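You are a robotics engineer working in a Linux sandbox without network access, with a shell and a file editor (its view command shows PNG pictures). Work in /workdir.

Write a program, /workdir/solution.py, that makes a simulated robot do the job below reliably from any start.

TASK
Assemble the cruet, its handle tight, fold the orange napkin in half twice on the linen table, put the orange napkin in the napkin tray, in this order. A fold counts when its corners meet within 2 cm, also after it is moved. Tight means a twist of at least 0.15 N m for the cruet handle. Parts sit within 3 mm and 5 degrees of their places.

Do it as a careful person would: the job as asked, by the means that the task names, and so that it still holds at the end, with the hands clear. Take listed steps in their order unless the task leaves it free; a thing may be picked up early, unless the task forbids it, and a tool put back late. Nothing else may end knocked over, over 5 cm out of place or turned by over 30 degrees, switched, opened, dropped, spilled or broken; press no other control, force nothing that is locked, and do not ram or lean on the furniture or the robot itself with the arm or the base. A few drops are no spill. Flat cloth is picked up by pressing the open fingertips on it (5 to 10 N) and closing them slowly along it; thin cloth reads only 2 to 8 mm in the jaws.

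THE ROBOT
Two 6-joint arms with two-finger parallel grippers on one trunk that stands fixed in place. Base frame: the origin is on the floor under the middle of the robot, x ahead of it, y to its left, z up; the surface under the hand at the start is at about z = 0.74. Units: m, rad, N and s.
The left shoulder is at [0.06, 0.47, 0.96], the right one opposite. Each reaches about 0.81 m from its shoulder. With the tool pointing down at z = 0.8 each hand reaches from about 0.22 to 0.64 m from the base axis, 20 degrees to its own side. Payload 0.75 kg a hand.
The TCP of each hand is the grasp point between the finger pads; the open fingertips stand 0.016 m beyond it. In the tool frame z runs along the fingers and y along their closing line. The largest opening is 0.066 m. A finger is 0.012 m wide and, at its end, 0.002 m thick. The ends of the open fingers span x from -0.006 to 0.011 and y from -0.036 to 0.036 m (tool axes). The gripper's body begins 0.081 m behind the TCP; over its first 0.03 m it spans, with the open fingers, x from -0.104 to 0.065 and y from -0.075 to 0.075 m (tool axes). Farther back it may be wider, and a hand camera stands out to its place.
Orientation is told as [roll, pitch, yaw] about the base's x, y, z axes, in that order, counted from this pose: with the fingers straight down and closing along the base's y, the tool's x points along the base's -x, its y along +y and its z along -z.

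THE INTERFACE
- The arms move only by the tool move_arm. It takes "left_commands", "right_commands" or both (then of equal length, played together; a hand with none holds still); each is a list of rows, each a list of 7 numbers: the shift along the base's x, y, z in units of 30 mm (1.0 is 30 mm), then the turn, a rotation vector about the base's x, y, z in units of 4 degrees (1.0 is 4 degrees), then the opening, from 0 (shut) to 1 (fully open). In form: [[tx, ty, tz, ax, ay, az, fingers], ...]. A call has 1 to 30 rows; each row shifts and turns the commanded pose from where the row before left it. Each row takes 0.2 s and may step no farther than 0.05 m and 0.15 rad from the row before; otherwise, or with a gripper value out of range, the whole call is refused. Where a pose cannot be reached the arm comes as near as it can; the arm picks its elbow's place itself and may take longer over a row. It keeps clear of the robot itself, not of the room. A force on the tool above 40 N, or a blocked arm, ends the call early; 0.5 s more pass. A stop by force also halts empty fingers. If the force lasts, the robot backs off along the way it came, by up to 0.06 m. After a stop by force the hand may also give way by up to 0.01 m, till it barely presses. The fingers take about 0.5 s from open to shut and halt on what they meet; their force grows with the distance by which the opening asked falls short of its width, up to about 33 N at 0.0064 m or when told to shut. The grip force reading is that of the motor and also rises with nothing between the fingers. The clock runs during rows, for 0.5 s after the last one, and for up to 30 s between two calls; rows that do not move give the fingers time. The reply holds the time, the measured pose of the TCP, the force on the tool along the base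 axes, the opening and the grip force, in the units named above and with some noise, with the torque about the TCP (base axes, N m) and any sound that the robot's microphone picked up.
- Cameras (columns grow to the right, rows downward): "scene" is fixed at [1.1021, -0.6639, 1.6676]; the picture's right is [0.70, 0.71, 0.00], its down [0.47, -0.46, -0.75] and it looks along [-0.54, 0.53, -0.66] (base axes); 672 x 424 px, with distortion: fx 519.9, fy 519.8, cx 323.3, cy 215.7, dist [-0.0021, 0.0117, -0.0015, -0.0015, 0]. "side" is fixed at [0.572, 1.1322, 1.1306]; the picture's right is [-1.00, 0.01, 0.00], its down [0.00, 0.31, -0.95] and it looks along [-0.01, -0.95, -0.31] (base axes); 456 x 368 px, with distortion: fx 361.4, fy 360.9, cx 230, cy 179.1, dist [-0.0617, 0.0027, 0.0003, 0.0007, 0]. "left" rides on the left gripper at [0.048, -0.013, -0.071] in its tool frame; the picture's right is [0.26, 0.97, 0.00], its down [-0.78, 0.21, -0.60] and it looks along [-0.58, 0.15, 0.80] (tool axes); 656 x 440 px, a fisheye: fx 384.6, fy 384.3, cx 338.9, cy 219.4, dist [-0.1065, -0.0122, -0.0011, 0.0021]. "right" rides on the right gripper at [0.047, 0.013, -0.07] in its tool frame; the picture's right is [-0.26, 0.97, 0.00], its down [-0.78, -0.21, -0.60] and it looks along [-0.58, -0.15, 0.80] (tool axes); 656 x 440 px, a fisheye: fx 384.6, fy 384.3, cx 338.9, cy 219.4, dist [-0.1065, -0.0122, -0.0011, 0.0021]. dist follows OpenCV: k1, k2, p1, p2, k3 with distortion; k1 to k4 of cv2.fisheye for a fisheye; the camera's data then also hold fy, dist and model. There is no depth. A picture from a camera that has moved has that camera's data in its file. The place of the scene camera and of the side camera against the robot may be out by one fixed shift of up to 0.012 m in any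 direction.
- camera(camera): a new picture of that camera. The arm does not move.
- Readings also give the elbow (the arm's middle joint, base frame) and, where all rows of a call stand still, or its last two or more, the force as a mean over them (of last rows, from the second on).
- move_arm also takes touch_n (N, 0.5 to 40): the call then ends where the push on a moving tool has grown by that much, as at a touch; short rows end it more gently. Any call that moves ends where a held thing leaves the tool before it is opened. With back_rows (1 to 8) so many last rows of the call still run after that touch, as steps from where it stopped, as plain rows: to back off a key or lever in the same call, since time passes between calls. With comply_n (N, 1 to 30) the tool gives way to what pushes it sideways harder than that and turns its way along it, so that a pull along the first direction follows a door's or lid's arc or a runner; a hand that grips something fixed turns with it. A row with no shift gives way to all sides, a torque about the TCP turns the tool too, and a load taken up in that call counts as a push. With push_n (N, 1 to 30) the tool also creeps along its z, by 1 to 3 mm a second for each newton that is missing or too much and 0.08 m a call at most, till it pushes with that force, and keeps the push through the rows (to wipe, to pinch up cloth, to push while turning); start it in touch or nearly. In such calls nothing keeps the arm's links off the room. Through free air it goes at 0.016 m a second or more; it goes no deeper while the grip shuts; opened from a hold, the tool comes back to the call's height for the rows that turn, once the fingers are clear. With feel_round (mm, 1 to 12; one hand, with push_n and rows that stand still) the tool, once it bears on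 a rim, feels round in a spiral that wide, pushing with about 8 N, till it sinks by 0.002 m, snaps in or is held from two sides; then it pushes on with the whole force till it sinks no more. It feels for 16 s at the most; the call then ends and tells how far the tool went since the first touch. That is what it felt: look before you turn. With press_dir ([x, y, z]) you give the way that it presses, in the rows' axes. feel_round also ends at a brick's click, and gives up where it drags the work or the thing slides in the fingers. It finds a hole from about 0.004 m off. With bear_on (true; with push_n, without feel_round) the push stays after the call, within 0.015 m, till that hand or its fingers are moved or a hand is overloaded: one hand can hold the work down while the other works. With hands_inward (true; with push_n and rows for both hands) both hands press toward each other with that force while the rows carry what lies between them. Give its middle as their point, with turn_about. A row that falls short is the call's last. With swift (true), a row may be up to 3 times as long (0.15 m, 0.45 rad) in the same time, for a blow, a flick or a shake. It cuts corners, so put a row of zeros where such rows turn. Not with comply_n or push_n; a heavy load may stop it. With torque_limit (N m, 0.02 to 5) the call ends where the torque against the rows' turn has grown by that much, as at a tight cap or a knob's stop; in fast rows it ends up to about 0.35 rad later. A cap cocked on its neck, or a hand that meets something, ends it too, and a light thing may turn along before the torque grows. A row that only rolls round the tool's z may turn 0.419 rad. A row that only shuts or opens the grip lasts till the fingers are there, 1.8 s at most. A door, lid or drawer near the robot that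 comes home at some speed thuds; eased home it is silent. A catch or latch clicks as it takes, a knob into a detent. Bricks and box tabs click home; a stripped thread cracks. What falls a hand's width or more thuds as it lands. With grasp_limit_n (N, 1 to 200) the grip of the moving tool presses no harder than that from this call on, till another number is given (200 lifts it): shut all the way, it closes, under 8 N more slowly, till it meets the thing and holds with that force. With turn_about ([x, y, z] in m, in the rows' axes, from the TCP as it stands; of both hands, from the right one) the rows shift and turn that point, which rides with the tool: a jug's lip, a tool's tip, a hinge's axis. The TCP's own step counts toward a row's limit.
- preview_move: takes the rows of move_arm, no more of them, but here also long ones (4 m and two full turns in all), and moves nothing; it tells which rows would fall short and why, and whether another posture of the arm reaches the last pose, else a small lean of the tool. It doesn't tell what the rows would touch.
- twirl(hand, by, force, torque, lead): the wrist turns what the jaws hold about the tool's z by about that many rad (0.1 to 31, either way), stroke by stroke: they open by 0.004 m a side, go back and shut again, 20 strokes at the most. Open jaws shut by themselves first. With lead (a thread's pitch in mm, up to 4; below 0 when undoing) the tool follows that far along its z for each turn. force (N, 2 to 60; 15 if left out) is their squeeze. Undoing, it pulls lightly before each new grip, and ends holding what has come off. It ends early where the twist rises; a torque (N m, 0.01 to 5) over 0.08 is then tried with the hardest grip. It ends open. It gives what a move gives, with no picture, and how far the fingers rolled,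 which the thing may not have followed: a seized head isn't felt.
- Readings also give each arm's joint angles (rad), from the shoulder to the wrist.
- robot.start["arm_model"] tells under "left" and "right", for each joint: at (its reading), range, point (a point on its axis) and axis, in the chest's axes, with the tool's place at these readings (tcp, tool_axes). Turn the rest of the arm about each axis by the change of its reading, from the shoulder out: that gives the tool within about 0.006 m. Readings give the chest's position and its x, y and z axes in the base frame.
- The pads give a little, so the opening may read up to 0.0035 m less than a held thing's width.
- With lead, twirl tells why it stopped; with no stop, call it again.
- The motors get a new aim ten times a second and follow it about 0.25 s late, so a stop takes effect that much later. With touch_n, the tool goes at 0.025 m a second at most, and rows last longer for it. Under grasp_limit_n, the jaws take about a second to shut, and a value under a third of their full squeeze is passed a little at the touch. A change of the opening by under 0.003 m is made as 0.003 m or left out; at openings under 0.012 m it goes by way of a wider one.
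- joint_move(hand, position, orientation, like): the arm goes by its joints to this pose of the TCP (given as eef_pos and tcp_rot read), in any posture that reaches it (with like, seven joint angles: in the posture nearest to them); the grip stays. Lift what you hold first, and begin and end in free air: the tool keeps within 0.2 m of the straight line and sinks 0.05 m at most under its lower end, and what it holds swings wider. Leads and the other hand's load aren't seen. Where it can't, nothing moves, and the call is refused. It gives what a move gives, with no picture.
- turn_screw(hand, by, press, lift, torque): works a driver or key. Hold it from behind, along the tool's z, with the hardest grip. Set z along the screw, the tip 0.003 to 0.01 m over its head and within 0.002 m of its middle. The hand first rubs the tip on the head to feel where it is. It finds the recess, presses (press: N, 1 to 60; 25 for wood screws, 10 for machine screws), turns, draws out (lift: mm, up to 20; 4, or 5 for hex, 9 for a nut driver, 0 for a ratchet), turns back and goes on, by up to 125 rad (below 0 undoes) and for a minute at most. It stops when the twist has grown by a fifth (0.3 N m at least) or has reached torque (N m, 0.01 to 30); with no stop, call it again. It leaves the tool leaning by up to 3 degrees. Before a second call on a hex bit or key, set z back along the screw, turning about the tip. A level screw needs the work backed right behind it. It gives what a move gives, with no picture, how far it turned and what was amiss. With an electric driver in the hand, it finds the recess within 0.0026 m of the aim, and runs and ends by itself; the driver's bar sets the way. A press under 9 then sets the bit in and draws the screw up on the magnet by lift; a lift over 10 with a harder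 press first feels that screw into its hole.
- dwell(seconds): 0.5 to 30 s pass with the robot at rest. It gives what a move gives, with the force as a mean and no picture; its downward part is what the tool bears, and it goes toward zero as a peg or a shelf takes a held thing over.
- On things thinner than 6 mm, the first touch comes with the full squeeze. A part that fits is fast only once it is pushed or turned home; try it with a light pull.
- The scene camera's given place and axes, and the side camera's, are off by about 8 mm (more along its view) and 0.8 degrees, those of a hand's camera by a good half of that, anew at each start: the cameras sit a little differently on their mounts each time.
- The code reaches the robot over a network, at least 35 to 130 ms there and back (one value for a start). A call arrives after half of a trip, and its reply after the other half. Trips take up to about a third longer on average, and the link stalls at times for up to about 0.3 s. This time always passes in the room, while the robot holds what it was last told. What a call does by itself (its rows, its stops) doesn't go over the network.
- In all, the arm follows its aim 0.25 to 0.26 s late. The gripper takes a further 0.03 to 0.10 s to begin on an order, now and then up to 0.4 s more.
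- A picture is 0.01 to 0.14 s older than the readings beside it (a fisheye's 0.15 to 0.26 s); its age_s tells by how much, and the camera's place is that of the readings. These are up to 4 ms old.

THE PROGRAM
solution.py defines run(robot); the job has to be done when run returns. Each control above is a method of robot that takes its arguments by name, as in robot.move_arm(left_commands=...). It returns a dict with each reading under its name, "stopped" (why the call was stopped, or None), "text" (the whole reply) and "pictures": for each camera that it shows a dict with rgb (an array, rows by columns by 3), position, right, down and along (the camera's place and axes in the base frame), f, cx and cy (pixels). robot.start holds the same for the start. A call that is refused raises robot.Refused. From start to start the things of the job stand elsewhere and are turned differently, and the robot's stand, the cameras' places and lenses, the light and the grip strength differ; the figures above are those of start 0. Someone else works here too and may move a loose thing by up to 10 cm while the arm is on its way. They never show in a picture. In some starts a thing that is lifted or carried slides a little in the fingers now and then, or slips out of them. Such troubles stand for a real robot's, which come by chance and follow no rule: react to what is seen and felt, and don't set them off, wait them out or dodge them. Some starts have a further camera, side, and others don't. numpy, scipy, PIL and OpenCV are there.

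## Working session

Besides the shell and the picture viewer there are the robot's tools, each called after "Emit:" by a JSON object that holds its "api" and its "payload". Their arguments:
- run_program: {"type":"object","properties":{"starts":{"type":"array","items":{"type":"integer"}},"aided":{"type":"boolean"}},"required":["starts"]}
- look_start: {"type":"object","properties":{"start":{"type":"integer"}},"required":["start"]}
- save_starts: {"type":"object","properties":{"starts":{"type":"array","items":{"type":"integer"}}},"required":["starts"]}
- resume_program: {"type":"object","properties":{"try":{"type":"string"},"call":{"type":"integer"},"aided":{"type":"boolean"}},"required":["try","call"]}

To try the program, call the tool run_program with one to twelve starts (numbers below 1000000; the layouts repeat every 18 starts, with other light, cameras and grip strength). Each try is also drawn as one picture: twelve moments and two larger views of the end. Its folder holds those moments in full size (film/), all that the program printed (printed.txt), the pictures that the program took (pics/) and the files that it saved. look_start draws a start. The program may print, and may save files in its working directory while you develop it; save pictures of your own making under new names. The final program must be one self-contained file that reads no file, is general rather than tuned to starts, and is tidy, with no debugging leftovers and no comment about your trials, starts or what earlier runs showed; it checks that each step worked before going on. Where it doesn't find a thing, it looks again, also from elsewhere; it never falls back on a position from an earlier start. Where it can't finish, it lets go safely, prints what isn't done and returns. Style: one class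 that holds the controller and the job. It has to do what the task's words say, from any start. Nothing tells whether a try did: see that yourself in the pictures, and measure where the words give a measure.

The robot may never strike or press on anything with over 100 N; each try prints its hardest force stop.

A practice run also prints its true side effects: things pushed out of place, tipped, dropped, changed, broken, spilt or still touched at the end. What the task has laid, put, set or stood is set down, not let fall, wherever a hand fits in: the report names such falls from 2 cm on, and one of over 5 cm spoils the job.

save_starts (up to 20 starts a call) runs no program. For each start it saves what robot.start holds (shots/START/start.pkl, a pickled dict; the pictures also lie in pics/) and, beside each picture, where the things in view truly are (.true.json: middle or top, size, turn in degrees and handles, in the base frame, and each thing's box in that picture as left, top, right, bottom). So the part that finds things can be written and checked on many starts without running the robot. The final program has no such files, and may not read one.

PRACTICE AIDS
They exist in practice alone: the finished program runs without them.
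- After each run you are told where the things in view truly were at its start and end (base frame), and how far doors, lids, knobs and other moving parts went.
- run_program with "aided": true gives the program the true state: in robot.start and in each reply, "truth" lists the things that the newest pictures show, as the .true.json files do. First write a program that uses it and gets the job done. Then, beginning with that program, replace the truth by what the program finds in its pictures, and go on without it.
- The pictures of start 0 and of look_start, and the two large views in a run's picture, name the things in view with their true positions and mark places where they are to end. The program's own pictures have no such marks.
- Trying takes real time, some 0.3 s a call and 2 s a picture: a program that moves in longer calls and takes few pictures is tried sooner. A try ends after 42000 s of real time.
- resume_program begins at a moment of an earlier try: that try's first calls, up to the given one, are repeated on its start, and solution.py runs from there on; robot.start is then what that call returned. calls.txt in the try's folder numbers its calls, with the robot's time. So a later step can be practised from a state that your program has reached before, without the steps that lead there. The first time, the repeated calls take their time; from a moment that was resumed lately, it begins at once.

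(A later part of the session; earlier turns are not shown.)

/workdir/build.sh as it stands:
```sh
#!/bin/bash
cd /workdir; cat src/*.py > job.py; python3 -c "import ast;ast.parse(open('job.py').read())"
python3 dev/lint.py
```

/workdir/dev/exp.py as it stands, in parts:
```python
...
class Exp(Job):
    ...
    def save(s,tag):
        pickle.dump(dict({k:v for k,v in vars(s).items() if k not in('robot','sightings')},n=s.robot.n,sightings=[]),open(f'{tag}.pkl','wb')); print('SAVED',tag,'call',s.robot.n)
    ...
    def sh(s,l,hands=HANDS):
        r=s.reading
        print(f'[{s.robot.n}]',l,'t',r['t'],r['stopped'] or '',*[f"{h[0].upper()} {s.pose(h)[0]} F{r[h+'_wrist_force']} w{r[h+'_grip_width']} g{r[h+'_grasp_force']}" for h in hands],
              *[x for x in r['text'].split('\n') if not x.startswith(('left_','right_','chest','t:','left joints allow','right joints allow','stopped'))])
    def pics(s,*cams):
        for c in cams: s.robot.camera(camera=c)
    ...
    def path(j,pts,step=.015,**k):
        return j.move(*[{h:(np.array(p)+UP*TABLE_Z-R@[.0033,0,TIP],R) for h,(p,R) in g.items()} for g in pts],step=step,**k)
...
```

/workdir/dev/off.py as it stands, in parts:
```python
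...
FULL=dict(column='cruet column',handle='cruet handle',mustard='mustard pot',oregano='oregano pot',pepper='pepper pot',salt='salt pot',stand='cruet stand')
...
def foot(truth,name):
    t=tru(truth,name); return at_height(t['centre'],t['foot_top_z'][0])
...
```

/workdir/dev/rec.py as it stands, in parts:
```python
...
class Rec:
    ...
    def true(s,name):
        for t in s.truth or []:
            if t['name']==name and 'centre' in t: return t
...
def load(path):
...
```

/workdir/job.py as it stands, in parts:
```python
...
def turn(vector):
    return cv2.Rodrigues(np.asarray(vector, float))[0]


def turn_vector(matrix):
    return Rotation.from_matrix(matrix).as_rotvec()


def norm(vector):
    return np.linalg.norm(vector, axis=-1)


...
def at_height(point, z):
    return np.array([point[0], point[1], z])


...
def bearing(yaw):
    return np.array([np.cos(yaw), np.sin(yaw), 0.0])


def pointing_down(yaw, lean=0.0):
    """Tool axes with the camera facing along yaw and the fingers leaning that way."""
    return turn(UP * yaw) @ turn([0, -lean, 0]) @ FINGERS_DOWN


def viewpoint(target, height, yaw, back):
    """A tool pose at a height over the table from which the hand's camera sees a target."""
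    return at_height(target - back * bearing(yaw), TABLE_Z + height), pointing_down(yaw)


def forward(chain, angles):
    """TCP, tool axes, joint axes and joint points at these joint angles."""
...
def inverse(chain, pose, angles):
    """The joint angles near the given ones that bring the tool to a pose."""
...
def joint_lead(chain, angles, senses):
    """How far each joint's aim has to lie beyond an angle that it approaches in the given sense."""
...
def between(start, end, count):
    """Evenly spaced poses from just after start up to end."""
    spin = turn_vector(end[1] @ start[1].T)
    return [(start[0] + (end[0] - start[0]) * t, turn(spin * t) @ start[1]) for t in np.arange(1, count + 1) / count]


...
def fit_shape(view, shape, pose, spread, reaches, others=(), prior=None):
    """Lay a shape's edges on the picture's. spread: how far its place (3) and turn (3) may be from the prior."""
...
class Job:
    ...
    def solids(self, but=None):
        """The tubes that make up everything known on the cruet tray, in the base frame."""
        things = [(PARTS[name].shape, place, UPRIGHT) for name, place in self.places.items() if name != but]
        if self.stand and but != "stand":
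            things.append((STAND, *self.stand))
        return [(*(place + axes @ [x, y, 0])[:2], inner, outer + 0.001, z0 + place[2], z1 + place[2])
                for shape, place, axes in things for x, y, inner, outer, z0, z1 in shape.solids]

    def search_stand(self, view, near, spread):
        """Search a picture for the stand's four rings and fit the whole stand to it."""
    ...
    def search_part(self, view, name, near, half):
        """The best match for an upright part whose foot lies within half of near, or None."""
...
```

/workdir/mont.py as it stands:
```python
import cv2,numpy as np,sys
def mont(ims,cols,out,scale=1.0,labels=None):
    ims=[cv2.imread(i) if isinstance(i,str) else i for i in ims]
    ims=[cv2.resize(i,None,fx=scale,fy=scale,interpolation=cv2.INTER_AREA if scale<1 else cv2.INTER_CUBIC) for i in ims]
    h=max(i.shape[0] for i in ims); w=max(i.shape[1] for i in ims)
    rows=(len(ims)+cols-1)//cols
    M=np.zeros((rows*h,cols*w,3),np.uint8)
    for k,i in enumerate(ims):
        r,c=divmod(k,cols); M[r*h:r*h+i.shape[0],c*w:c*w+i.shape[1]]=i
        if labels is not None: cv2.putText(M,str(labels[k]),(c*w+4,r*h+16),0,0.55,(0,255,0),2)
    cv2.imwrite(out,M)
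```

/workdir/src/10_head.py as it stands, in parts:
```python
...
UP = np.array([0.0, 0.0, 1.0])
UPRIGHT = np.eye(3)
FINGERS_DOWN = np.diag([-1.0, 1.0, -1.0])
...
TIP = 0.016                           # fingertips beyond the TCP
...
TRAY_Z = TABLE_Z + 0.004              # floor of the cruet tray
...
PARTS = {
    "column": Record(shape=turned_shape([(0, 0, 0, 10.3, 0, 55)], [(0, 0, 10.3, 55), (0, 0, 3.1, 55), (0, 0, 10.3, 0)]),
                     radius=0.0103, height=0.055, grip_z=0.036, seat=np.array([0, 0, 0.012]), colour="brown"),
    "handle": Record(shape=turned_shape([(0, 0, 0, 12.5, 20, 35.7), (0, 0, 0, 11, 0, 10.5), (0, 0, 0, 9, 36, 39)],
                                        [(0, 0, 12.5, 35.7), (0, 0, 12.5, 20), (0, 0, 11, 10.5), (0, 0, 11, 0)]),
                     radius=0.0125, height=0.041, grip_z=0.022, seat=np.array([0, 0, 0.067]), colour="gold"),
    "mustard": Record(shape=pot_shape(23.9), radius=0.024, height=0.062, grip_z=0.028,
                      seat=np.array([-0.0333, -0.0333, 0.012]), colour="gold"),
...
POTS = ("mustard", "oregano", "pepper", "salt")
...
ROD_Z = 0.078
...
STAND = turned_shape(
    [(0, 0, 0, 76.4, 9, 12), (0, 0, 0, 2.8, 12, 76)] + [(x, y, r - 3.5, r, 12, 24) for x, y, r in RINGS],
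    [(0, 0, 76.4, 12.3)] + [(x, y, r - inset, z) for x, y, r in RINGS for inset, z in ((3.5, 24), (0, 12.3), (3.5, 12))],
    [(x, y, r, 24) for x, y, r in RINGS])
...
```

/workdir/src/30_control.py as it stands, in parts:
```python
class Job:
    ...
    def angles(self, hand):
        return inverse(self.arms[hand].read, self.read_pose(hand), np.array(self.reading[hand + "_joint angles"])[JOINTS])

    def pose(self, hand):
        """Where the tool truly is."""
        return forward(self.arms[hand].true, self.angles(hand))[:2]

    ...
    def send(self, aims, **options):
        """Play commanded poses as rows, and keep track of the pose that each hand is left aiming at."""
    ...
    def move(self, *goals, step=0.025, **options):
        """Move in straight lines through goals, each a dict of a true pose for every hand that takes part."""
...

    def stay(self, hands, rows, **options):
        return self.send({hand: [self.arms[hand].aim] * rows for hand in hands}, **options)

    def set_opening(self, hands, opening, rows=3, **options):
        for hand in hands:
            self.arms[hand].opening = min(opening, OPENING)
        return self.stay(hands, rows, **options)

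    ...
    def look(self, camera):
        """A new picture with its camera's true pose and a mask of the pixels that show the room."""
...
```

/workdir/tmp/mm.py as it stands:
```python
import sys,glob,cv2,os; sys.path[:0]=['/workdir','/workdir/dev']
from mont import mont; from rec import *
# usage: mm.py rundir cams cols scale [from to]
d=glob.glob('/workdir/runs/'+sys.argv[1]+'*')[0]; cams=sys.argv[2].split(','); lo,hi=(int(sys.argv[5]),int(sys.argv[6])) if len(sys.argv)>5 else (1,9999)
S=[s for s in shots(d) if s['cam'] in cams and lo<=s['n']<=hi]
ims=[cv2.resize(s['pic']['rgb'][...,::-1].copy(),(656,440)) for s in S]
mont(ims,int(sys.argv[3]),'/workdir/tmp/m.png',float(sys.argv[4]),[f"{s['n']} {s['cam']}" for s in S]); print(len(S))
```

```bash
cd /workdir && python3 - <<'E'
import json,glob
for t in json.load(open(glob.glob('shots/0/pics/*scene.true.json')[0]))['things']: print(t)
E
cat > src/50_cruet.py <<'E'
    # ---- Assembling the cruet ----

    def clear_yaw(self, name, foot):
        """The yaw at which open fingers round a part keep farthest from all else."""
        part = PARTS[name]
        tall = [solid for solid in self.solids(name) if solid[5] > foot[2] + part.grip_z - 0.004]

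        def room(yaw):
            spots = foot + np.outer([-0.05, -0.036, 0.036, 0.05], bearing(yaw + np.pi / 2))
            gaps = [norm(spots[:, :2] - (x, y)).min() - outer for x, y, _, outer, _, _ in tall]
            return min(gaps + [0.022]) - 0.002 * abs(yaw - 0.3)

        return max(np.radians(np.arange(-75, 110, 5)), key=room)

E
cat > tmp/patch.py <<'E'
import re
p='/workdir/src/30_control.py'; s=open(p).read()
s=s.replace('''    def stay(self''','''    def settle(self, hand, pose, within=0.0004):
        """Nudge the joints that stick until the fingertips are truly at their place; returns the miss."""
        arm = self.arms[hand]
        for attempt in range(7):
            angles, (tcp, tool) = self.angles(hand), self.pose(hand)
            miss = norm((tcp - pose[0] + TIP * (tool - pose[1])[:, 2]) * [1, 1, 0.3])
            miss = max(miss, 0.04 * norm(tool[:, 2] - pose[1][:, 2]))
            if miss < within or attempt == 6:
                return miss
            error = inverse(arm.true, pose, angles) - angles
            error *= np.abs(error) > [0.0004, 0.0004, 0.0005, 0.001, 0.001, 0.02]
            senses = np.where(error == 0, arm.senses, np.sign(error))
            swing = joint_lead(arm.read, angles, senses) - joint_lead(arm.read, angles, arm.senses)
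            arm.senses = senses
            self.send({hand: [forward(arm.read, inverse(arm.read, arm.aim, angles) + error + 0.85 * swing)[:2]] * 2})

    def stay(self''')
open(p,'w').write(s)
p='/workdir/src/10_head.py'; s=open(p).read()
s=s.replace('grip_z=0.036','grip_z=0.028').replace('grip_z=0.022','grip_z=0.013').replace('height=0.062, grip_z=0.028','height=0.062, grip_z=0.024')
open(p,'w').write(s)
E
python3 tmp/patch.py; ./build.sh
cat > solution.py <<'E'
import sys; sys.path[:0]=['/workdir/dev']
from exp import *
from off import FULL,foot
def run(robot):
    j=Exp(robot,'009_start0/survey'); R='right'
    mm=lambda v:(np.array(v)*1000).round(1)
    c=np.mean([j.marks[n] for n in POTS],0)
    j.move({R:viewpoint(c+[-.04,-.04,0],.2,0,.07),'left':([.3,.3,.95],FINGERS_DOWN)},step=.04)
    v=j.look(R); f=j.search_stand(v,c,[.01,.01,.001,.005,.005,.2]); j.stand=f.place,f.axes
    print('stand',mm(f.place-foot(j.robot.truth,'stand')),np.degrees(turn_vector(f.axes)),f.support)
    for n in PARTS:
        f=j.search_part(v,n,at_height(c,TRAY_Z),.22); print(n,mm(f.place-foot(j.robot.truth,n)),f.support,f.colour,f.merit); j.places[n]=f.place
    j.save('seen')
    for n in ('column',):
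        part=PARTS[n]; p=j.places[n]; yaw=j.clear_yaw(n,p); T=pointing_down(yaw)
        j.move({R:(at_height(p,.9),T)},{R:(p+UP*(part.height+TIP+.012),T)}); j.sh('above',[R])
        v=j.look(R); f=j.search_part(v,n,p,.025); print(n,yaw,mm(f.place-foot(j.robot.truth,n)),f.support,f.colour,f.merit); p=f.place
        g=(p+UP*(part.grip_z+TIP),T); j.move({R:g},step=.01); print(mm(j.pose(R)[0]-g[0])); print('settle',j.settle(R,g),mm(j.pose(R)[0]-g[0])); j.sh('down',[R])
        v=j.look(R); f=j.search_part(v,n,p,.025); print(n,mm(f.place-foot(j.robot.truth,n)),f.support,f.colour,f.merit)
        j.set_opening([R],0,grasp_limit_n=20); j.sh('shut',[R])
        v=j.look(R); f=fit_shape(v,part.shape,(p,UPRIGHT),[.003]*3+[.05,.05,.001],(6,4,3,2),j.solids(n)); print('held',mm(f.place-foot(j.robot.truth,n)),np.degrees(turn_vector(f.axes)),f.support,f.count)
        tcp,tool=j.pose(R); held=tool.T@(f.place-tcp),tool.T@f.axes; print(mm(held[0]))
        del j.places[n]
        seat=j.stand[0]+j.stand[1]@part.seat; T2=pointing_down(j.clear_yaw(n,seat))
        j.move({R:(at_height(p,.91),T)},{R:(at_height(seat,.91),T2)},{R:(at_height(seat,TRAY_Z+ROD_Z+.008)-T2@held[0],T2)}); j.sh('hover',[R])
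        for k in range(2):
            v=j.look(R); tcp,tool=j.pose(R)
            f=fit_shape(v,part.shape,(tcp+tool@held[0],tool@held[1]),[.003]*3+[.05,.05,.001],(6,4,3,2)); print('held',mm(f.place-foot(j.robot.truth,n)),np.degrees(turn_vector(f.axes)),f.support,f.count)
            held=tool.T@(f.place-tcp),tool.T@f.axes; print(mm(held[0]))
            j.places[n]=f.place; s=fit_shape(v,STAND,j.stand,[.003,.003,.001,.005,.005,.05],(6,4,3,2),j.solids('stand')); del j.places[n]
            print('stand',mm(s.place-foot(j.robot.truth,'stand')),np.degrees(turn_vector(s.axes)),s.support,s.count); j.stand=s.place,s.axes
            print('true rel',mm(foot(j.robot.truth,n)-foot(j.robot.truth,'stand')),'seen',mm(f.place-s.place))
            g=(j.stand[0]+j.stand[1]@at_height(part.seat,ROD_Z+.004)-T2@held[0],T2); print('settle',j.settle(R,g),mm(j.pose(R)[0]-g[0])); j.sh('aligned',[R])
        j.held=n,held; j.save('hover')
        j.stay([R],10,push_n=6,feel_round=4); j.sh('feel',[R]); j.pics(R,'scene'); print(j.robot.true(FULL[n]))
        j.stay([R],30,push_n=6); j.sh('push',[R]); j.pics(R,'scene'); print(j.robot.true(FULL[n]))
        j.set_opening([R],.04); j.move({R:(at_height(seat,.91),T2)}); j.pics(R,'scene'); print(j.robot.true(FULL[n]),j.robot.true(FULL['stand'])); j.places[n]=seat; j.save('column')
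E
```

```text
{'name': 'salt pot', 'centre': [0.355, -0.272, 0.775], 'size': [0.032, 0.032, 0.062], 'yaw': -90.0, 'tilt': 0, 'foot_top_z': [0.744, 0.806], 'box': [207, 267, 224, 293]}
{'name': 'pepper pot', 'centre': [0.355, -0.342, 0.775], 'size': [0.042, 0.042, 0.062], 'yaw': -90.0, 'tilt': 0, 'foot_top_z': [0.744, 0.806], 'box': [179, 282, 201, 312]}
{'name': 'oregano pot', 'centre': [0.433, -0.45, 0.775], 'size': [0.037, 0.037, 0.062], 'yaw': -90.0, 'tilt': 0, 'foot_top_z': [0.744, 0.806], 'box': [156, 331, 179, 361]}
{'name': 'mustard pot', 'centre': [0.352, -0.418, 0.775], 'size': [0.048, 0.048, 0.062], 'yaw': -90.0, 'tilt': 0, 'foot_top_z': [0.744, 0.806], 'box': [146, 299, 173, 331]}
{'name': 'cruet column', 'centre': [0.5, -0.45, 0.771], 'size': [0.021, 0.021, 0.055], 'yaw': -90.0, 'tilt': 0, 'foot_top_z': [0.744, 0.799], 'box': [178, 354, 193, 379]}
{'name': 'cruet handle', 'centre': [0.55, -0.42, 0.764], 'size': [0.026, 0.026, 0.041], 'yaw': -90.0, 'tilt': 0, 'foot_top_z': [0.744, 0.785], 'box': [206, 365, 221, 386]}
{'name': 'orange napkin', 'centre': [0.452, 0.001, 0.741], 'corners': [[0.278, -0.178, 0.741], [0.629, -0.172, 0.741], [0.625, 0.174, 0.741], [0.273, 0.178, 0.741]], 'top_z': 0.752, 'own_corners': [[0.273, 0.178, 0.741], [0.278, -0.178, 0.741], [0.629, -0.172, 0.741], [0.625, 0.174, 0.741]], 'lies_open': 0.98, 'box': [230, 191, 425, 332]}
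{'name': 'linen table', 'top': [0.545, -0.02, 0.74], 'size': [1.18, 0.68], 'yaw': -90.0}
{'name': 'napkin tray', 'top': [0.445, 0.32, 0.745], 'size': [0.223, 0.223], 'yaw': -90.0}
{'name': 'cruet tray', 'centre': [0.445, -0.36, 0.746], 'size': [0.24, 0.26, 0.012], 'yaw': -90.0, 'tilt': 0, 'foot_top_z': [0.74, 0.752], 'box': [130, 275, 287, 406]}
{'name': 'cruet stand', 'centre': [0.489, -0.324, 0.783], 'size': [0.154, 0.154, 0.078], 'yaw': -90.0, 'tilt': 0, 'foot_top_z': [0.744, 0.822], 'box': [198, 302, 271, 366]}
{'name': 'napkin tray', 'centre': [0.445, 0.32, 0.755], 'size': [0.235, 0.235, 0.03], 'yaw': -90.0, 'tilt': 0, 'foot_top_z': [0.74, 0.77], 'box': [349, 156, 462, 233]}
```

Emit:
{"api": "resume_program", "payload": {"try": "009_start0", "call": 25, "aided": true}}

```text
start 0: the program ran to its end; ended at 86 s after 39 calls; force stops 0; side effects: none; picture: runs/015_start0/film.png
truly, at the start (base frame, m): salt pot middle [0.355, -0.272, 0.775], turned -90.0 degrees; pepper pot middle [0.355, -0.342, 0.775], turned -90.0 degrees; oregano pot middle [0.433, -0.45, 0.775], turned -90.0 degrees; mustard pot middle [0.352, -0.418, 0.775], turned -90.0 degrees; cruet column middle [0.5, -0.45, 0.771], turned -90.0 degrees; cruet handle middle [0.55, -0.42, 0.764], turned -90.0 degrees; orange napkin middle [0.452, 0.001, 0.741], its own corners [[0.273, 0.178, 0.741], [0.278, -0.178, 0.741], [0.629, -0.172, 0.741], [0.625, 0.174, 0.741]], 98% lying open; linen table top [0.545, -0.02, 0.74], turned -90.0 degrees; napkin tray top [0.445, 0.32, 0.745], turned -90.0 degrees; cruet tray middle [0.445, -0.36, 0.746], turned -90.0 degrees; cruet stand middle [0.489, -0.324, 0.783], turned -90.0 degrees; napkin tray middle [0.445, 0.32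, 0.755], turned -90.0 degrees
truly, at the end (base frame, m): salt pot middle [0.355, -0.272, 0.775], turned -90.0 degrees; pepper pot middle [0.355, -0.342, 0.775], turned -90.0 degrees; oregano pot middle [0.433, -0.45, 0.775], turned -90.0 degrees; mustard pot middle [0.352, -0.418, 0.775], turned -90.0 degrees; cruet column middle [0.612, -0.389, 0.75], turned 123.0 degrees; cruet handle middle [0.55, -0.42, 0.764], turned -90.0 degrees; orange napkin middle [0.452, 0.001, 0.741], its own corners [[0.273, 0.178, 0.741], [0.278, -0.178, 0.741], [0.629, -0.172, 0.741], [0.625, 0.174, 0.741]], 98% lying open; linen table top [0.545, -0.02, 0.74], turned -90.0 degrees; napkin tray top [0.445, 0.32, 0.745], turned -90.0 degrees; cruet stand middle [0.488, -0.324, 0.783], turned -90.0 degrees; cruet tray middle [0.445, -0.36, 0.746], turned -90.0 degrees; napkin tray middle [0.445, 0.32, 0.755], turned -90.0 degrees
```

```bash
cd /workdir && cat runs/015*/out.txt | cut -c1-420; python3 tmp/mm.py 015 right 3 .66 26 999
```

```text
stand [-2.5  1.0  0.1] [ 0.1 -0.1  0.2] 0.8493309558735135
column [-1.2  0.2 -0.8] 0.938524640243472 1.0 0.938524640243472
handle [-1.6  0.7 -0.3] 0.8551537245512009 0.775 0.8551537245512009
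mustard [-2.4  0.5  1.0] 0.880184331797235 0.9333333333333333 0.880184331797235
oregano [-2.0  0.5  0.3] 0.7838172431786855 0.8076923076923077 0.7838172431786855
pepper [-2.5  0.7 -0.5] 0.7252778118441564 0.84375 0.7252778118441564
salt [-2.9 -6.0 -0.1] 0.389764166013761 0.7142857142857143 0.389764166013761
SAVED seen call 27
[28] above t 30.8  R [ 0.5 -0.4  0.8] F[2.5, 0.6, 4.4] w0.0659 g0.0
column 0.2617993877991494 [-1.9  1.5  0.6] 0.9118650135143783 1.0 0.9118650135143783
[-2.0  0.9 -0.3]
settle 0.0014537435820502116 [-1.4 -0.3 -0.3]
[36] down t 38.6  R [ 0.5 -0.4  0.8] F[10.9, 0.2, -5.6] w0.0659 g0.1
column [-1.4  1.4  1.6] 0.7595941988072654 1.0 0.7595941988072654
[38] shut t 41.8  R [ 0.5 -0.4  0.8] F[7.1, 0.2, 0.6] w0.019 g17.6
held [-1.6  1.3  1.2] [ 0.2  0.2 -0.0] 0.7417158758318102 74
[-2.8  0.1 43.2]
[40] hover t 45.4  R [ 0.5 -0.3  0.9] F[1.4, 0.0, 4.3] w0.019 g18.3
held [-1.3  1.2 -0.2] [-0.2  0.4  0.2] 0.7921036207362225 76
[-3.1 -0.0 44.2]
stand [-2.1  1.2  0.6] [-0.0 -0.1  0.3] 0.8361380051203187 717
true rel [-3.0  1.0 84.0] seen [-2.3  1.1 83.2]
settle 0.0011923280299050302 [ 1.0 -0.6  0.4]
[47] aligned t 51.6  R [ 0.5 -0.3  0.9] F[9.7, 2.1, -1.1] w0.0189 g17.7
held [-2.0  1.7 -0.1] [-0.1  0.2 -0.4] 0.830475922425588 75
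[-3.2  0.0 44.3]
stand [-2.3  1.0  0.7] [-0.1  0.0  0.3] 0.8422750692312901 698
true rel [ 1.0 -1.0 83.0] seen [ 1.3 -0.3 82.2]
settle 0.0012303526743499872 [-0.8  0.8  0.5]
[54] aligned t 57.8  R [ 0.5 -0.3  0.9] F[-11.5, -3.5, 0.6] w0.0189 g17.7
SAVED hover call 54
[55] feel t 75.7  R [ 0.5 -0.3  0.9] F[-2.7, -1.9, 9.1] w0.0186 g19.8 the right tool went since the first touch: [-0.002, -0.0003, -0.0088]
{'name': 'cruet column', 'centre': [0.491, -0.322, 0.849], 'size': [0.021, 0.021, 0.055], 'yaw': -98.0, 'tilt': 1, 'foot_top_z': [0.822, 0.877]}
[58] push t 82.5  R [ 0.5 -0.3  0.9] F[-5.1, -2.9, 8.8] w0.0186 g19.1
{'name': 'cruet column', 'centre': [0.491, -0.322, 0.849], 'size': [0.021, 0.021, 0.055], 'yaw': -98.0, 'tilt': 1, 'foot_top_z': [0.822, 0.877]}
{'name': 'cruet column', 'centre': [0.612, -0.389, 0.75], 'size': [0.021, 0.021, 0.055], 'yaw': 123.0, 'tilt': 90, 'foot_top_z': [0.736, 0.763]} {'name': 'cruet stand', 'centre': [0.488, -0.324, 0.783], 'size': [0.154, 0.154, 0.078], 'yaw': -90.0, 'tilt': 0, 'foot_top_z': [0.744, 0.822]}
SAVED column call 64
9
```

View /workdir/tmp/m.png

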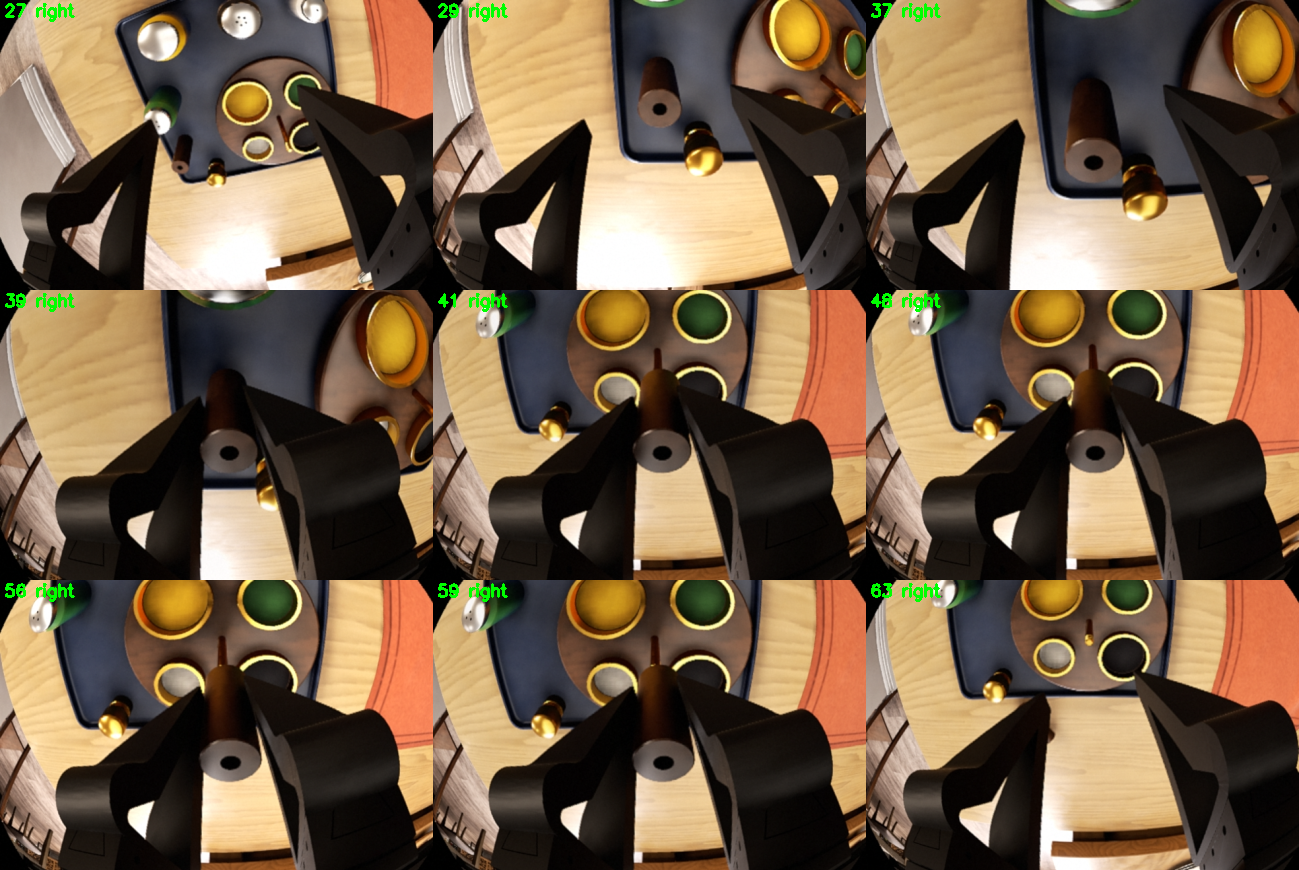

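```bash
cd /workdir && cat > tmp/st.py <<'E'
import sys; sys.path[:0]=['/workdir/dev','/workdir']
from off import *
import pickle
np.set_printoptions(precision=1,suppress=True,linewidth=220,formatter={'float':lambda x:f'{x:6.1f}'})
run=int(sys.argv[1]); d=pickle.load(open(sys.argv[2],'rb')); arm=d['arms']['right']; aim=arm.aim
L=load(run); q0=None
for name,kw,r in L:
    if name!='move_arm' or 'right_commands' not in kw: continue
    for row in kw['right_commands']:
        aim=aim[0]+np.array(row[:3])*.03,turn(np.radians(4)*np.array(row[3:6]))@aim[1]
    pose=np.array(r['right_eef_pos']),Rotation.from_euler('xyz',r['right_tcp_rot']).as_matrix()@FINGERS_DOWN
    q=inverse(arm.read,pose,np.array(r['right_joint angles'])[JOINTS]); a=inverse(arm.read,aim,q)
    if q0 is not None: print(r['n'],len(kw['right_commands']),'daim',(a-a0)*1e3,'dq',(q-q0)*1e3,'lead',(a-q-joint_lead(arm.read,q,0*q))*1e3,'F',r['right_wrist_force'], (joint_lead(arm.read,q,0*q+1)-joint_lead(arm.read,q,0*q))*1e3 if len(kw['right_commands'])>2 else '')
    q0,a0=q,a
E
python3 tmp/st.py 15 runs/009_start0/survey.pkl
```

```text
28 11 daim [-273.9  487.1 -270.0   -4.7 -199.0 -550.7] dq [-279.5  493.6 -289.9   -1.5 -198.7 -541.7] lead [  -3.8   14.7    3.2    0.6   -1.2   -8.6] F [2.5, 0.6, 4.4] [   4.5   13.5    9.0    3.4    2.5    5.7]
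30 5 daim [   7.3   73.4   22.7    3.7  -96.6    2.7] dq [   2.4   72.4   23.1    3.0  -95.6    1.6] lead [   1.1   16.2    2.3    1.3   -2.2   -7.5] F [2.4, -0.1, 3.6] [   4.5   13.8    8.3    3.4    2.5    5.7]
31 2 daim [  -7.6    2.4  -20.2   -7.7   -0.0    0.0] dq [   0.6    5.2   -8.2   -1.7   -1.3    1.7] lead [  -7.1   13.5   -9.7   -4.7   -0.8   -9.2] F [-10.8, 0.9, 1.7] 
32 2 daim [  -2.1  -26.4   16.4    0.0    5.8   -0.0] dq [  -0.8   -3.8    4.1   -7.5    2.8   -0.7] lead [  -8.5   -9.1    2.6    2.8    2.2   -8.5] F [11.4, 0.2, -4.6] 
33 2 daim [  -1.4   24.6  -16.2   12.9   -5.3    0.0] dq [  -1.0    2.1   -2.4   15.6   -2.6   -3.6] lead [  -8.8   13.4  -11.2    0.0   -0.5   -4.9] F [-11.4, 0.9, 3.4] 
34 2 daim [   0.0  -24.7    0.0  -14.3    5.6   -0.0] dq [   1.5   -1.5   -0.6  -16.0    5.9    3.4] lead [ -10.3   -9.8  -10.6    1.8   -0.9   -8.3] F [-0.2, 0.9, -6.1] 
35 2 daim [  -1.9   24.0   15.3   13.2   -8.7   -0.0] dq [  -2.4    0.9    1.3    9.2  -11.1    0.2] lead [  -9.8   13.3    3.4    5.7    1.6   -8.4] F [1.9, 0.6, 3.6] 
36 2 daim [   8.2  -24.1    0.0   -7.5   10.8   -0.0] dq [  -1.6   -1.3    2.8    2.9    8.2   -5.3] lead [   0.1   -9.5    0.6   -4.6    4.1   -3.1] F [10.9, 0.2, -5.6] 
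38 3 daim [   0.0    0.0    0.0   -0.0   -0.0    0.0] dq [   0.7   -1.2    1.9   -0.5    1.3    1.1] lead [  -0.6   -8.3   -1.3   -4.1    2.8   -4.1] F [7.1, 0.2, 0.6] [   4.5   13.8    8.3    3.4    2.5    5.7]
40 14 daim [ 290.4 -106.2 -104.6    2.8  231.0  295.1] dq [ 288.9 -131.3 -106.3   -1.8  231.1  288.1] lead [   0.9   16.0    1.3    0.4    2.8    2.8] F [1.4, 0.0, 4.3] [   4.5   13.4    9.8    3.5    2.5    5.7]
42 2 daim [ -10.6    6.3  -22.6   -6.3   -1.2    0.0] dq [  -0.4    6.5   -6.9   -6.6    2.9    2.8] lead [  -9.3   16.0  -14.4    0.7   -1.3    0.0] F [-11.3, -3.3, 0.5] 
43 2 daim [  -2.6   -0.0   17.7   10.9   -4.0   -0.0] dq [  -2.2    0.6    2.6    7.7   -6.0    3.9] lead [  -9.7   15.4    0.7    3.9    0.7   -3.9] F [-0.9, 1.0, 2.9] 
44 2 daim [   0.0  -23.7  -18.3   -8.6    6.2   -0.0] dq [   0.0    0.4   -8.1   -7.6   13.3    3.0] lead [  -9.7   -8.7   -9.5    2.9   -6.4   -7.0] F [-1.3, 0.3, -5.7] 
45 2 daim [  -0.0   -1.2   23.2   10.8  -15.5   -0.0] dq [  -0.4   -0.8    7.4   12.7  -16.8   -2.0] lead [  -9.3   -9.0    6.2    0.9   -5.0   -5.0] F [11.5, 4.9, -1.9] 
46 2 daim [   0.0   -0.0  -17.7  -13.9    9.7   -0.0] dq [  -3.6    0.7   -5.3   -9.9    7.6   -2.6] lead [  -5.7   -9.8   -6.2   -3.0   -2.9   -2.4] F [-3.1, 0.4, -4.9] 
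47 2 daim [  11.3   -1.1   21.0    8.0   -6.2   -0.0] dq [   1.6   -0.7    2.4    2.2   -2.9    0.5] lead [   3.9  -10.1   12.5    2.9   -6.3   -2.9] F [9.7, 2.1, -1.1] 
49 2 daim [   1.9   -1.0    2.3    0.0    5.3   -0.0] dq [   4.3   -0.1    8.0   -0.3   -0.8    1.4] lead [   1.5  -11.1    6.8    3.2   -0.2   -4.4] F [12.8, 2.8, -2.6] 
50 2 daim [ -10.1   -0.9  -22.3    0.0    2.0   -0.0] dq [  -0.8    0.5   -6.9   -1.2    6.6   -2.0] lead [  -7.9  -12.5   -8.6    4.4   -4.8   -2.4] F [0.8, 1.4, -5.6] 
51 2 daim [  -1.7   -1.4   17.9    1.5   -8.8   -0.0] dq [  -0.1   -5.6    8.6    3.3  -16.3    0.7] lead [  -9.4   -8.4    0.8    2.6    2.8   -3.1] F [12.5, 4.2, -2.4] 
52 2 daim [  -1.5   27.1  -24.0   -7.8   15.9    0.0] dq [  -1.7    4.7  -11.1   -3.4   19.7    0.6] lead [  -9.2   14.1  -12.2   -1.8   -1.1   -3.7] F [-11.0, -2.9, -0.2] 
53 2 daim [   0.0  -23.4   20.5    7.5  -12.2   -0.0] dq [  -0.6   -1.1    5.3    0.4  -12.3   -0.3] lead [  -8.6   -8.2    3.0    5.2   -1.1   -3.5] F [11.0, 4.4, -2.4] 
54 2 daim [   8.4   23.6  -18.3    1.1    8.4    0.0] dq [   0.4    1.2   -4.6    7.5   11.7    0.3] lead [  -0.6   14.1  -10.7   -1.2   -4.4   -3.8] F [-11.5, -3.5, 0.6] 
55 10 daim [   0.0   -0.0    0.0    0.0   -0.0   -0.0] dq [   1.7   19.1   23.4   -1.3  -64.6    3.8] lead [  -2.3   -4.8  -34.2    0.0   60.3   -7.5] F [-2.7, -1.9, 9.1] [   4.5   13.6    9.7    3.5    2.4    5.7]
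58 30 daim [   0.0    0.0   -0.0   -0.0    0.0    0.0] dq [   0.3    0.7   -1.2   -0.0    0.5    0.3] lead [  -2.6   -5.6  -33.0    0.1   59.8   -7.9] F [-5.1, -2.9, 8.8] [   4.5   13.6    9.7    3.5    2.4    5.7]
61 3 daim [  -0.0    0.0   -0.0   -0.0    0.0    0.0] dq [   0.1    6.0    3.3    2.7   -8.5   -0.7] lead [  -2.7  -11.5  -36.2   -2.6   68.3   -7.2] F [2.6, -0.2, 4.0] [   4.5   13.6    9.6    3.5    2.4    5.7]
62 4 daim [  -7.3  -83.6 -126.6   -7.9  178.7  -18.6] dq [  -0.4  -70.2  -94.2  -10.0  172.7  -15.3] lead [  -9.6  -25.4  -68.2   -0.5   74.2  -10.5] F [-0.4, 0.7, -5.6] [   4.5   13.4   10.4    3.5    2.4    5.7]
```

```bash
cd /workdir && python3 - <<'E'
import sys; sys.path[:0]=['/workdir/dev','/workdir']
from rec import *
for name,kw,r in load(15):
    if name=='move_arm' and 30<=r['n']<=61: print(r['n'],r['right_eef_pos'],r['right_tcp_rot'],r['right_joint angles'],r['right_wrist_torque'])
    if name=='camera' and kw['camera']=='right': p=r['pictures']['right']; print('    ',p['position'],p['right'],p['along'])
print([r['text'] for n,k,r in load(15) if r.get('n')==55][0])
E
```

```text
     [ 0.3293 -0.3493  1.0106] [0.2971 0.954  0.0415] [ 0.5761 -0.1445 -0.8045]
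     [ 0.4483 -0.4507  0.894 ] [0.0456 0.9984 0.0326] [ 0.6077 -0.0018 -0.7942]
30 [0.4977, -0.4502, 0.7874] [0.028, -0.019, 0.209] [0.031, 0.555, 0.0, 1.731, 0.04, 0.843, -0.206] [-0.08, 0.11, 0.05]
31 [0.5003, -0.4501, 0.787] [0.026, -0.023, 0.209] [0.031, 0.56, 0.0, 1.721, 0.04, 0.845, -0.206] [0.04, -0.11, -0.17]
32 [0.4988, -0.4516, 0.7877] [0.021, -0.019, 0.214] [0.031, 0.555, 0.0, 1.726, 0.033, 0.845, -0.206] [0.07, -0.01, -0.01]
33 [0.4999, -0.4497, 0.7874] [0.032, -0.024, 0.206] [0.031, 0.557, 0.0, 1.724, 0.047, 0.843, -0.206] [-0.04, -0.11, 0.04]
34 [0.4992, -0.4514, 0.7881] [0.021, -0.018, 0.215] [0.031, 0.557, 0.0, 1.723, 0.033, 0.848, -0.206] [-0.03, -0.07, -0.03]
35 [0.5008, -0.4511, 0.7875] [0.026, -0.028, 0.206] [0.03, 0.559, 0.0, 1.724, 0.042, 0.838, -0.206] [-0.05, -0.09, -0.05]
36 [0.4983, -0.4514, 0.7874] [0.03, -0.019, 0.208] [0.028, 0.557, 0.0, 1.728, 0.042, 0.845, -0.209] [0.06, -0.03, -0.16]
     [ 0.4481 -0.4507  0.8576] [0.0499 0.9982 0.0344] [ 0.6075 -0.003  -0.7943]
38 [0.4975, -0.4512, 0.7875] [0.03, -0.017, 0.208] [0.028, 0.555, 0.0, 1.73, 0.044, 0.845, -0.209] [-0.07, -0.11, -0.1]
     [ 0.4474 -0.4506  0.8574] [0.0499 0.9982 0.0347] [ 0.6057 -0.0026 -0.7957]
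40 [0.4834, -0.3235, 0.8718] [0.038, -0.014, 0.218] [0.316, 0.426, 0.0, 1.621, 0.042, 1.08, 0.079] [-0.07, 0.1, 0.15]
     [ 0.4338 -0.3238  0.9421] [0.0398 0.9984 0.0417] [ 0.6006  0.0095 -0.7996]
42 [0.4849, -0.3244, 0.8707] [0.032, -0.012, 0.218] [0.316, 0.431, 0.0, 1.614, 0.033, 1.082, 0.082] [0.05, -0.01, 0.04]
43 [0.4851, -0.324, 0.8698] [0.039, -0.014, 0.208] [0.314, 0.433, 0.0, 1.618, 0.042, 1.073, 0.086] [-0.05, -0.1, -0.01]
44 [0.4855, -0.3252, 0.8717] [0.032, -0.009, 0.209] [0.314, 0.433, 0.0, 1.609, 0.035, 1.089, 0.087] [0.08, -0.1, 0.09]
45 [0.4858, -0.323, 0.8702] [0.044, -0.018, 0.204] [0.312, 0.431, 0.0, 1.616, 0.047, 1.072, 0.086] [-0.1, 0.11, -0.09]
46 [0.487, -0.3261, 0.8712] [0.035, -0.016, 0.208] [0.311, 0.431, 0.0, 1.613, 0.038, 1.079, 0.086] [0.08, -0.08, -0.13]
47 [0.4865, -0.3251, 0.8709] [0.037, -0.017, 0.208] [0.312, 0.431, 0.0, 1.614, 0.04, 1.077, 0.086] [-0.01, -0.09, -0.05]
     [ 0.4365 -0.325   0.941 ] [0.0502 0.9979 0.0414] [ 0.604   0.0026 -0.797 ]
49 [0.4835, -0.3241, 0.8688] [0.036, -0.01, 0.211] [0.316, 0.431, 0.0, 1.623, 0.04, 1.075, 0.086] [-0.08, 0.11, 0.03]
50 [0.4846, -0.3243, 0.8704] [0.035, -0.01, 0.213] [0.316, 0.431, 0.0, 1.616, 0.038, 1.082, 0.086] [-0.01, 0.13, 0.07]
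51 [0.4853, -0.3236, 0.8707] [0.039, -0.023, 0.21] [0.316, 0.426, 0.0, 1.625, 0.042, 1.066, 0.084] [-0.11, 0.06, 0.01]
52 [0.4851, -0.325, 0.8715] [0.035, -0.01, 0.21] [0.314, 0.431, 0.0, 1.614, 0.038, 1.084, 0.086] [0.09, -0.06, 0.04]
53 [0.4859, -0.325, 0.8706] [0.036, -0.018, 0.209] [0.314, 0.431, 0.0, 1.618, 0.038, 1.075, 0.084] [0.02, 0.14, 0.05]
54 [0.4846, -0.3238, 0.8713] [0.042, -0.009, 0.206] [0.314, 0.431, 0.0, 1.613, 0.045, 1.086, 0.086] [-0.02, -0.15, -0.04]
55 [0.4874, -0.3226, 0.8567] [0.042, -0.031, 0.202] [0.316, 0.45, 0.0, 1.635, 0.044, 1.021, 0.089] [-0.13, 0.12, 0.07]
     [ 0.4366 -0.3228  0.926 ] [0.0551 0.9973 0.0496] [ 0.6136  0.0053 -0.7896]
58 [0.4876, -0.3224, 0.8567] [0.042, -0.031, 0.202] [0.316, 0.45, 0.0, 1.635, 0.044, 1.019, 0.089] [-0.12, 0.08, 0.04]
     [ 0.4367 -0.3227  0.926 ] [0.0548 0.9973 0.05  ] [ 0.6145  0.0057 -0.7889]
61 [0.4874, -0.322, 0.8532] [0.044, -0.03, 0.201] [0.316, 0.457, 0.0, 1.639, 0.047, 1.014, 0.089] [-0.14, 0.1, -0.08]
     [ 0.4393 -0.3234  0.98  ] [0.0317 0.9986 0.0426] [ 0.6085  0.0145 -0.7934]
t: 75.7
left_eef_pos: [0.2996, 0.2991, 0.9526]
left_tcp_rot: [-0.049, 0.005, 0.005]
left_wrist_force: [4.7, -2.9, 0.1]
left_mean force: [5.34, -3.81, -0.14]
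left_wrist_torque: [-0.02, -0.13, -0.08]
left_grip_width: 0.0659
left_grasp_force: 0.2
left_joint angles: [0.59, -0.157, 0.0, 2.115, 0.047, 1.161, 0.578]
left_elbow: [0.0698, 0.463, 1.2661]
right_eef_pos: [0.4874, -0.3226, 0.8567]
right_tcp_rot: [0.042, -0.031, 0.202]
right_wrist_force: [-2.7, -1.9, 9.1]
right_mean force: [-1.21, -0.57, 8.58]
right_wrist_torque: [-0.13, 0.12, 0.07]
right_grip_width: 0.0186
right_grasp_force: 19.8
right_joint angles: [0.316, 0.45, 0.0, 1.635, 0.044, 1.021, 0.089]
right_elbow: [0.235, -0.413, 1.204]
right joints allow a turn about the tool's z of: [2.967, -3.142]
the right tool went since the first touch: [-0.002, -0.0003, -0.0088]
chest position: [0.0001, 0.0002, 0.9601]
chest axes: [[1.0, 0.0, 0.0002], [0.0, 1.0, -0.0001], [-0.0002, 0.0001, 1.0]]
```

```bash
cd /workdir
cat > tmp/patch.py <<'E'
import re
p='/workdir/src/30_control.py'; s=open(p).read()
a=s.index('    def settle('); b=s.index('    def stay(')
s=s[:a]+'''    def settle(self, hand, pose, point):
        """Come down on a pose in the same way again and again, aiming off by the last miss of a point of the tool."""
        arm, (place, axes) = self.arms[hand], pose
        angles = inverse(arm.true, pose, self.angles(hand))
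        arm.senses = np.where(inverse(arm.true, (place - 0.01 * UP, axes), angles) < angles, -1.0, 1.0)
        for _ in range(5):
            angles = inverse(arm.true, (place, axes), angles)
            back = angles + joint_lead(arm.read, angles, -arm.senses) - 0.006 * arm.senses
            ahead = angles + joint_lead(arm.read, angles, arm.senses)
            self.send({hand: [forward(arm.read, back + (ahead - back) * t)[:2] for t in (0, 0, 0.6, 0.85, 1, 1)]})
            tcp, tool = self.pose(hand)
            miss = pose[0] - tcp + (pose[1] - tool) @ point
            if norm(miss * [1, 1, 0.4]) < 0.0003 and norm(tool[:, 2] - pose[1][:, 2]) < 0.008:
                break
            place, axes = place + pose[0] - tcp, pose[1] @ tool.T @ axes

    def lower(self, hand, depth, step=0.002, **options):
        """Shift the aim truly straight down, so that the joints keep their lead."""
        arm = self.arms[hand]
        aim = inverse(arm.read, arm.aim, self.angles(hand))
        tcp, tool = forward(arm.true, aim)[:2]
        path = between((tcp, tool), (tcp - depth * UP, tool), min(int(abs(depth) / step) + 1, 29))
        return self.send({hand: [forward(arm.read, inverse(arm.true, pose, aim))[:2] for pose in path + path[-1:]]},
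                         **options)

'''+s[b:]
open(p,'w').write(s)
E
python3 tmp/patch.py; ./build.sh
cat > solution.py <<'E'
import sys; sys.path[:0]=['/workdir/dev']
from exp import *
from off import FULL,foot
def run(robot):
    j=Exp(robot,'015_start0/hover'); R='right'
    mm=lambda v:(np.array(v)*1000).round(1)
    n,held=j.held; part=PARTS[n]; T2=pointing_down(.26)
    seat=j.stand[0]+j.stand[1]@part.seat
    send=j.send
    def s2(*a,**k):
        r=send(*a,**k); p,T=j.pose(R); print('   ',j.robot.n,mm(p+T@held[0]-j.stand[0]),np.degrees(T[:2,2]),j.reading['right_wrist_force'],r); return r
    j.send=s2
    def rel():
        j.pics(R); print('true rel',mm(foot(j.robot.truth,n)-foot(j.robot.truth,'stand')),mm(foot(j.robot.truth,'stand')))
    for off in ((0,0),(1,0),(-1,0),(0,1),(0,-1),(2,0),(-2,0),(0,0)):
        print('OFF',off)
        g=(j.stand[0]+j.stand[1]@at_height(part.seat,ROD_Z+.003)-T2@held[0]+at_height(off,0)/1000,T2); j.settle(R,g,held[0])
        for k in range(3): j.lower(R,.0025)
        rel(); j.lower(R,-.02,.005)
    j.settle(R,g,held[0]); j.lower(R,.008,touch_n=6); j.lower(R,.065,.004,touch_n=8); rel()
E
```

```text
(no output)
```

Emit:
{"api": "resume_program", "payload": {"try": "015_start0", "call": 54, "aided": true}}

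```text
start 0: the program ran to its end; ended at 188 s after 88 calls; force stops 0; side effects: cr column is still touched; picture: runs/016_start0/film.png
truly, at the start (base frame, m): salt pot middle [0.355, -0.272, 0.775], turned -90.0 degrees; pepper pot middle [0.355, -0.342, 0.775], turned -90.0 degrees; oregano pot middle [0.433, -0.45, 0.775], turned -90.0 degrees; mustard pot middle [0.352, -0.418, 0.775], turned -90.0 degrees; cruet column middle [0.5, -0.45, 0.771], turned -90.0 degrees; cruet handle middle [0.55, -0.42, 0.764], turned -90.0 degrees; orange napkin middle [0.452, 0.001, 0.741], its own corners [[0.273, 0.178, 0.741], [0.278, -0.178, 0.741], [0.629, -0.172, 0.741], [0.625, 0.174, 0.741]], 98% lying open; linen table top [0.545, -0.02, 0.74], turned -90.0 degrees; napkin tray top [0.445, 0.32, 0.745], turned -90.0 degrees; cruet tray middle [0.445, -0.36, 0.746], turned -90.0 degrees; cruet stand middle [0.489, -0.324, 0.783], turned -90.0 degrees; napkin tray middle [0.445, 0.32, 0.755], turned -90.0 degrees
truly, at the end (base frame, m): salt pot middle [0.355, -0.272, 0.775], turned -90.0 degrees; pepper pot middle [0.355, -0.342, 0.775], turned -90.0 degrees; oregano pot middle [0.433, -0.45, 0.775], turned -90.0 degrees; mustard pot middle [0.352, -0.418, 0.775], turned -90.0 degrees; cruet column middle [0.491, -0.324, 0.849], turned -97.0 degrees; cruet handle middle [0.55, -0.42, 0.764], turned -90.0 degrees; orange napkin middle [0.452, 0.001, 0.741], its own corners [[0.273, 0.178, 0.741], [0.278, -0.178, 0.741], [0.629, -0.172, 0.741], [0.625, 0.174, 0.741]], 98% lying open; linen table top [0.545, -0.02, 0.74], turned -90.0 degrees; napkin tray top [0.445, 0.32, 0.745], turned -90.0 degrees; cruet stand middle [0.484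, -0.325, 0.783], turned -90.0 degrees; cruet tray middle [0.445, -0.36, 0.746], turned -90.0 degrees; napkin tray middle [0.445, 0.32, 0.755], turned -90.0 degrees
```

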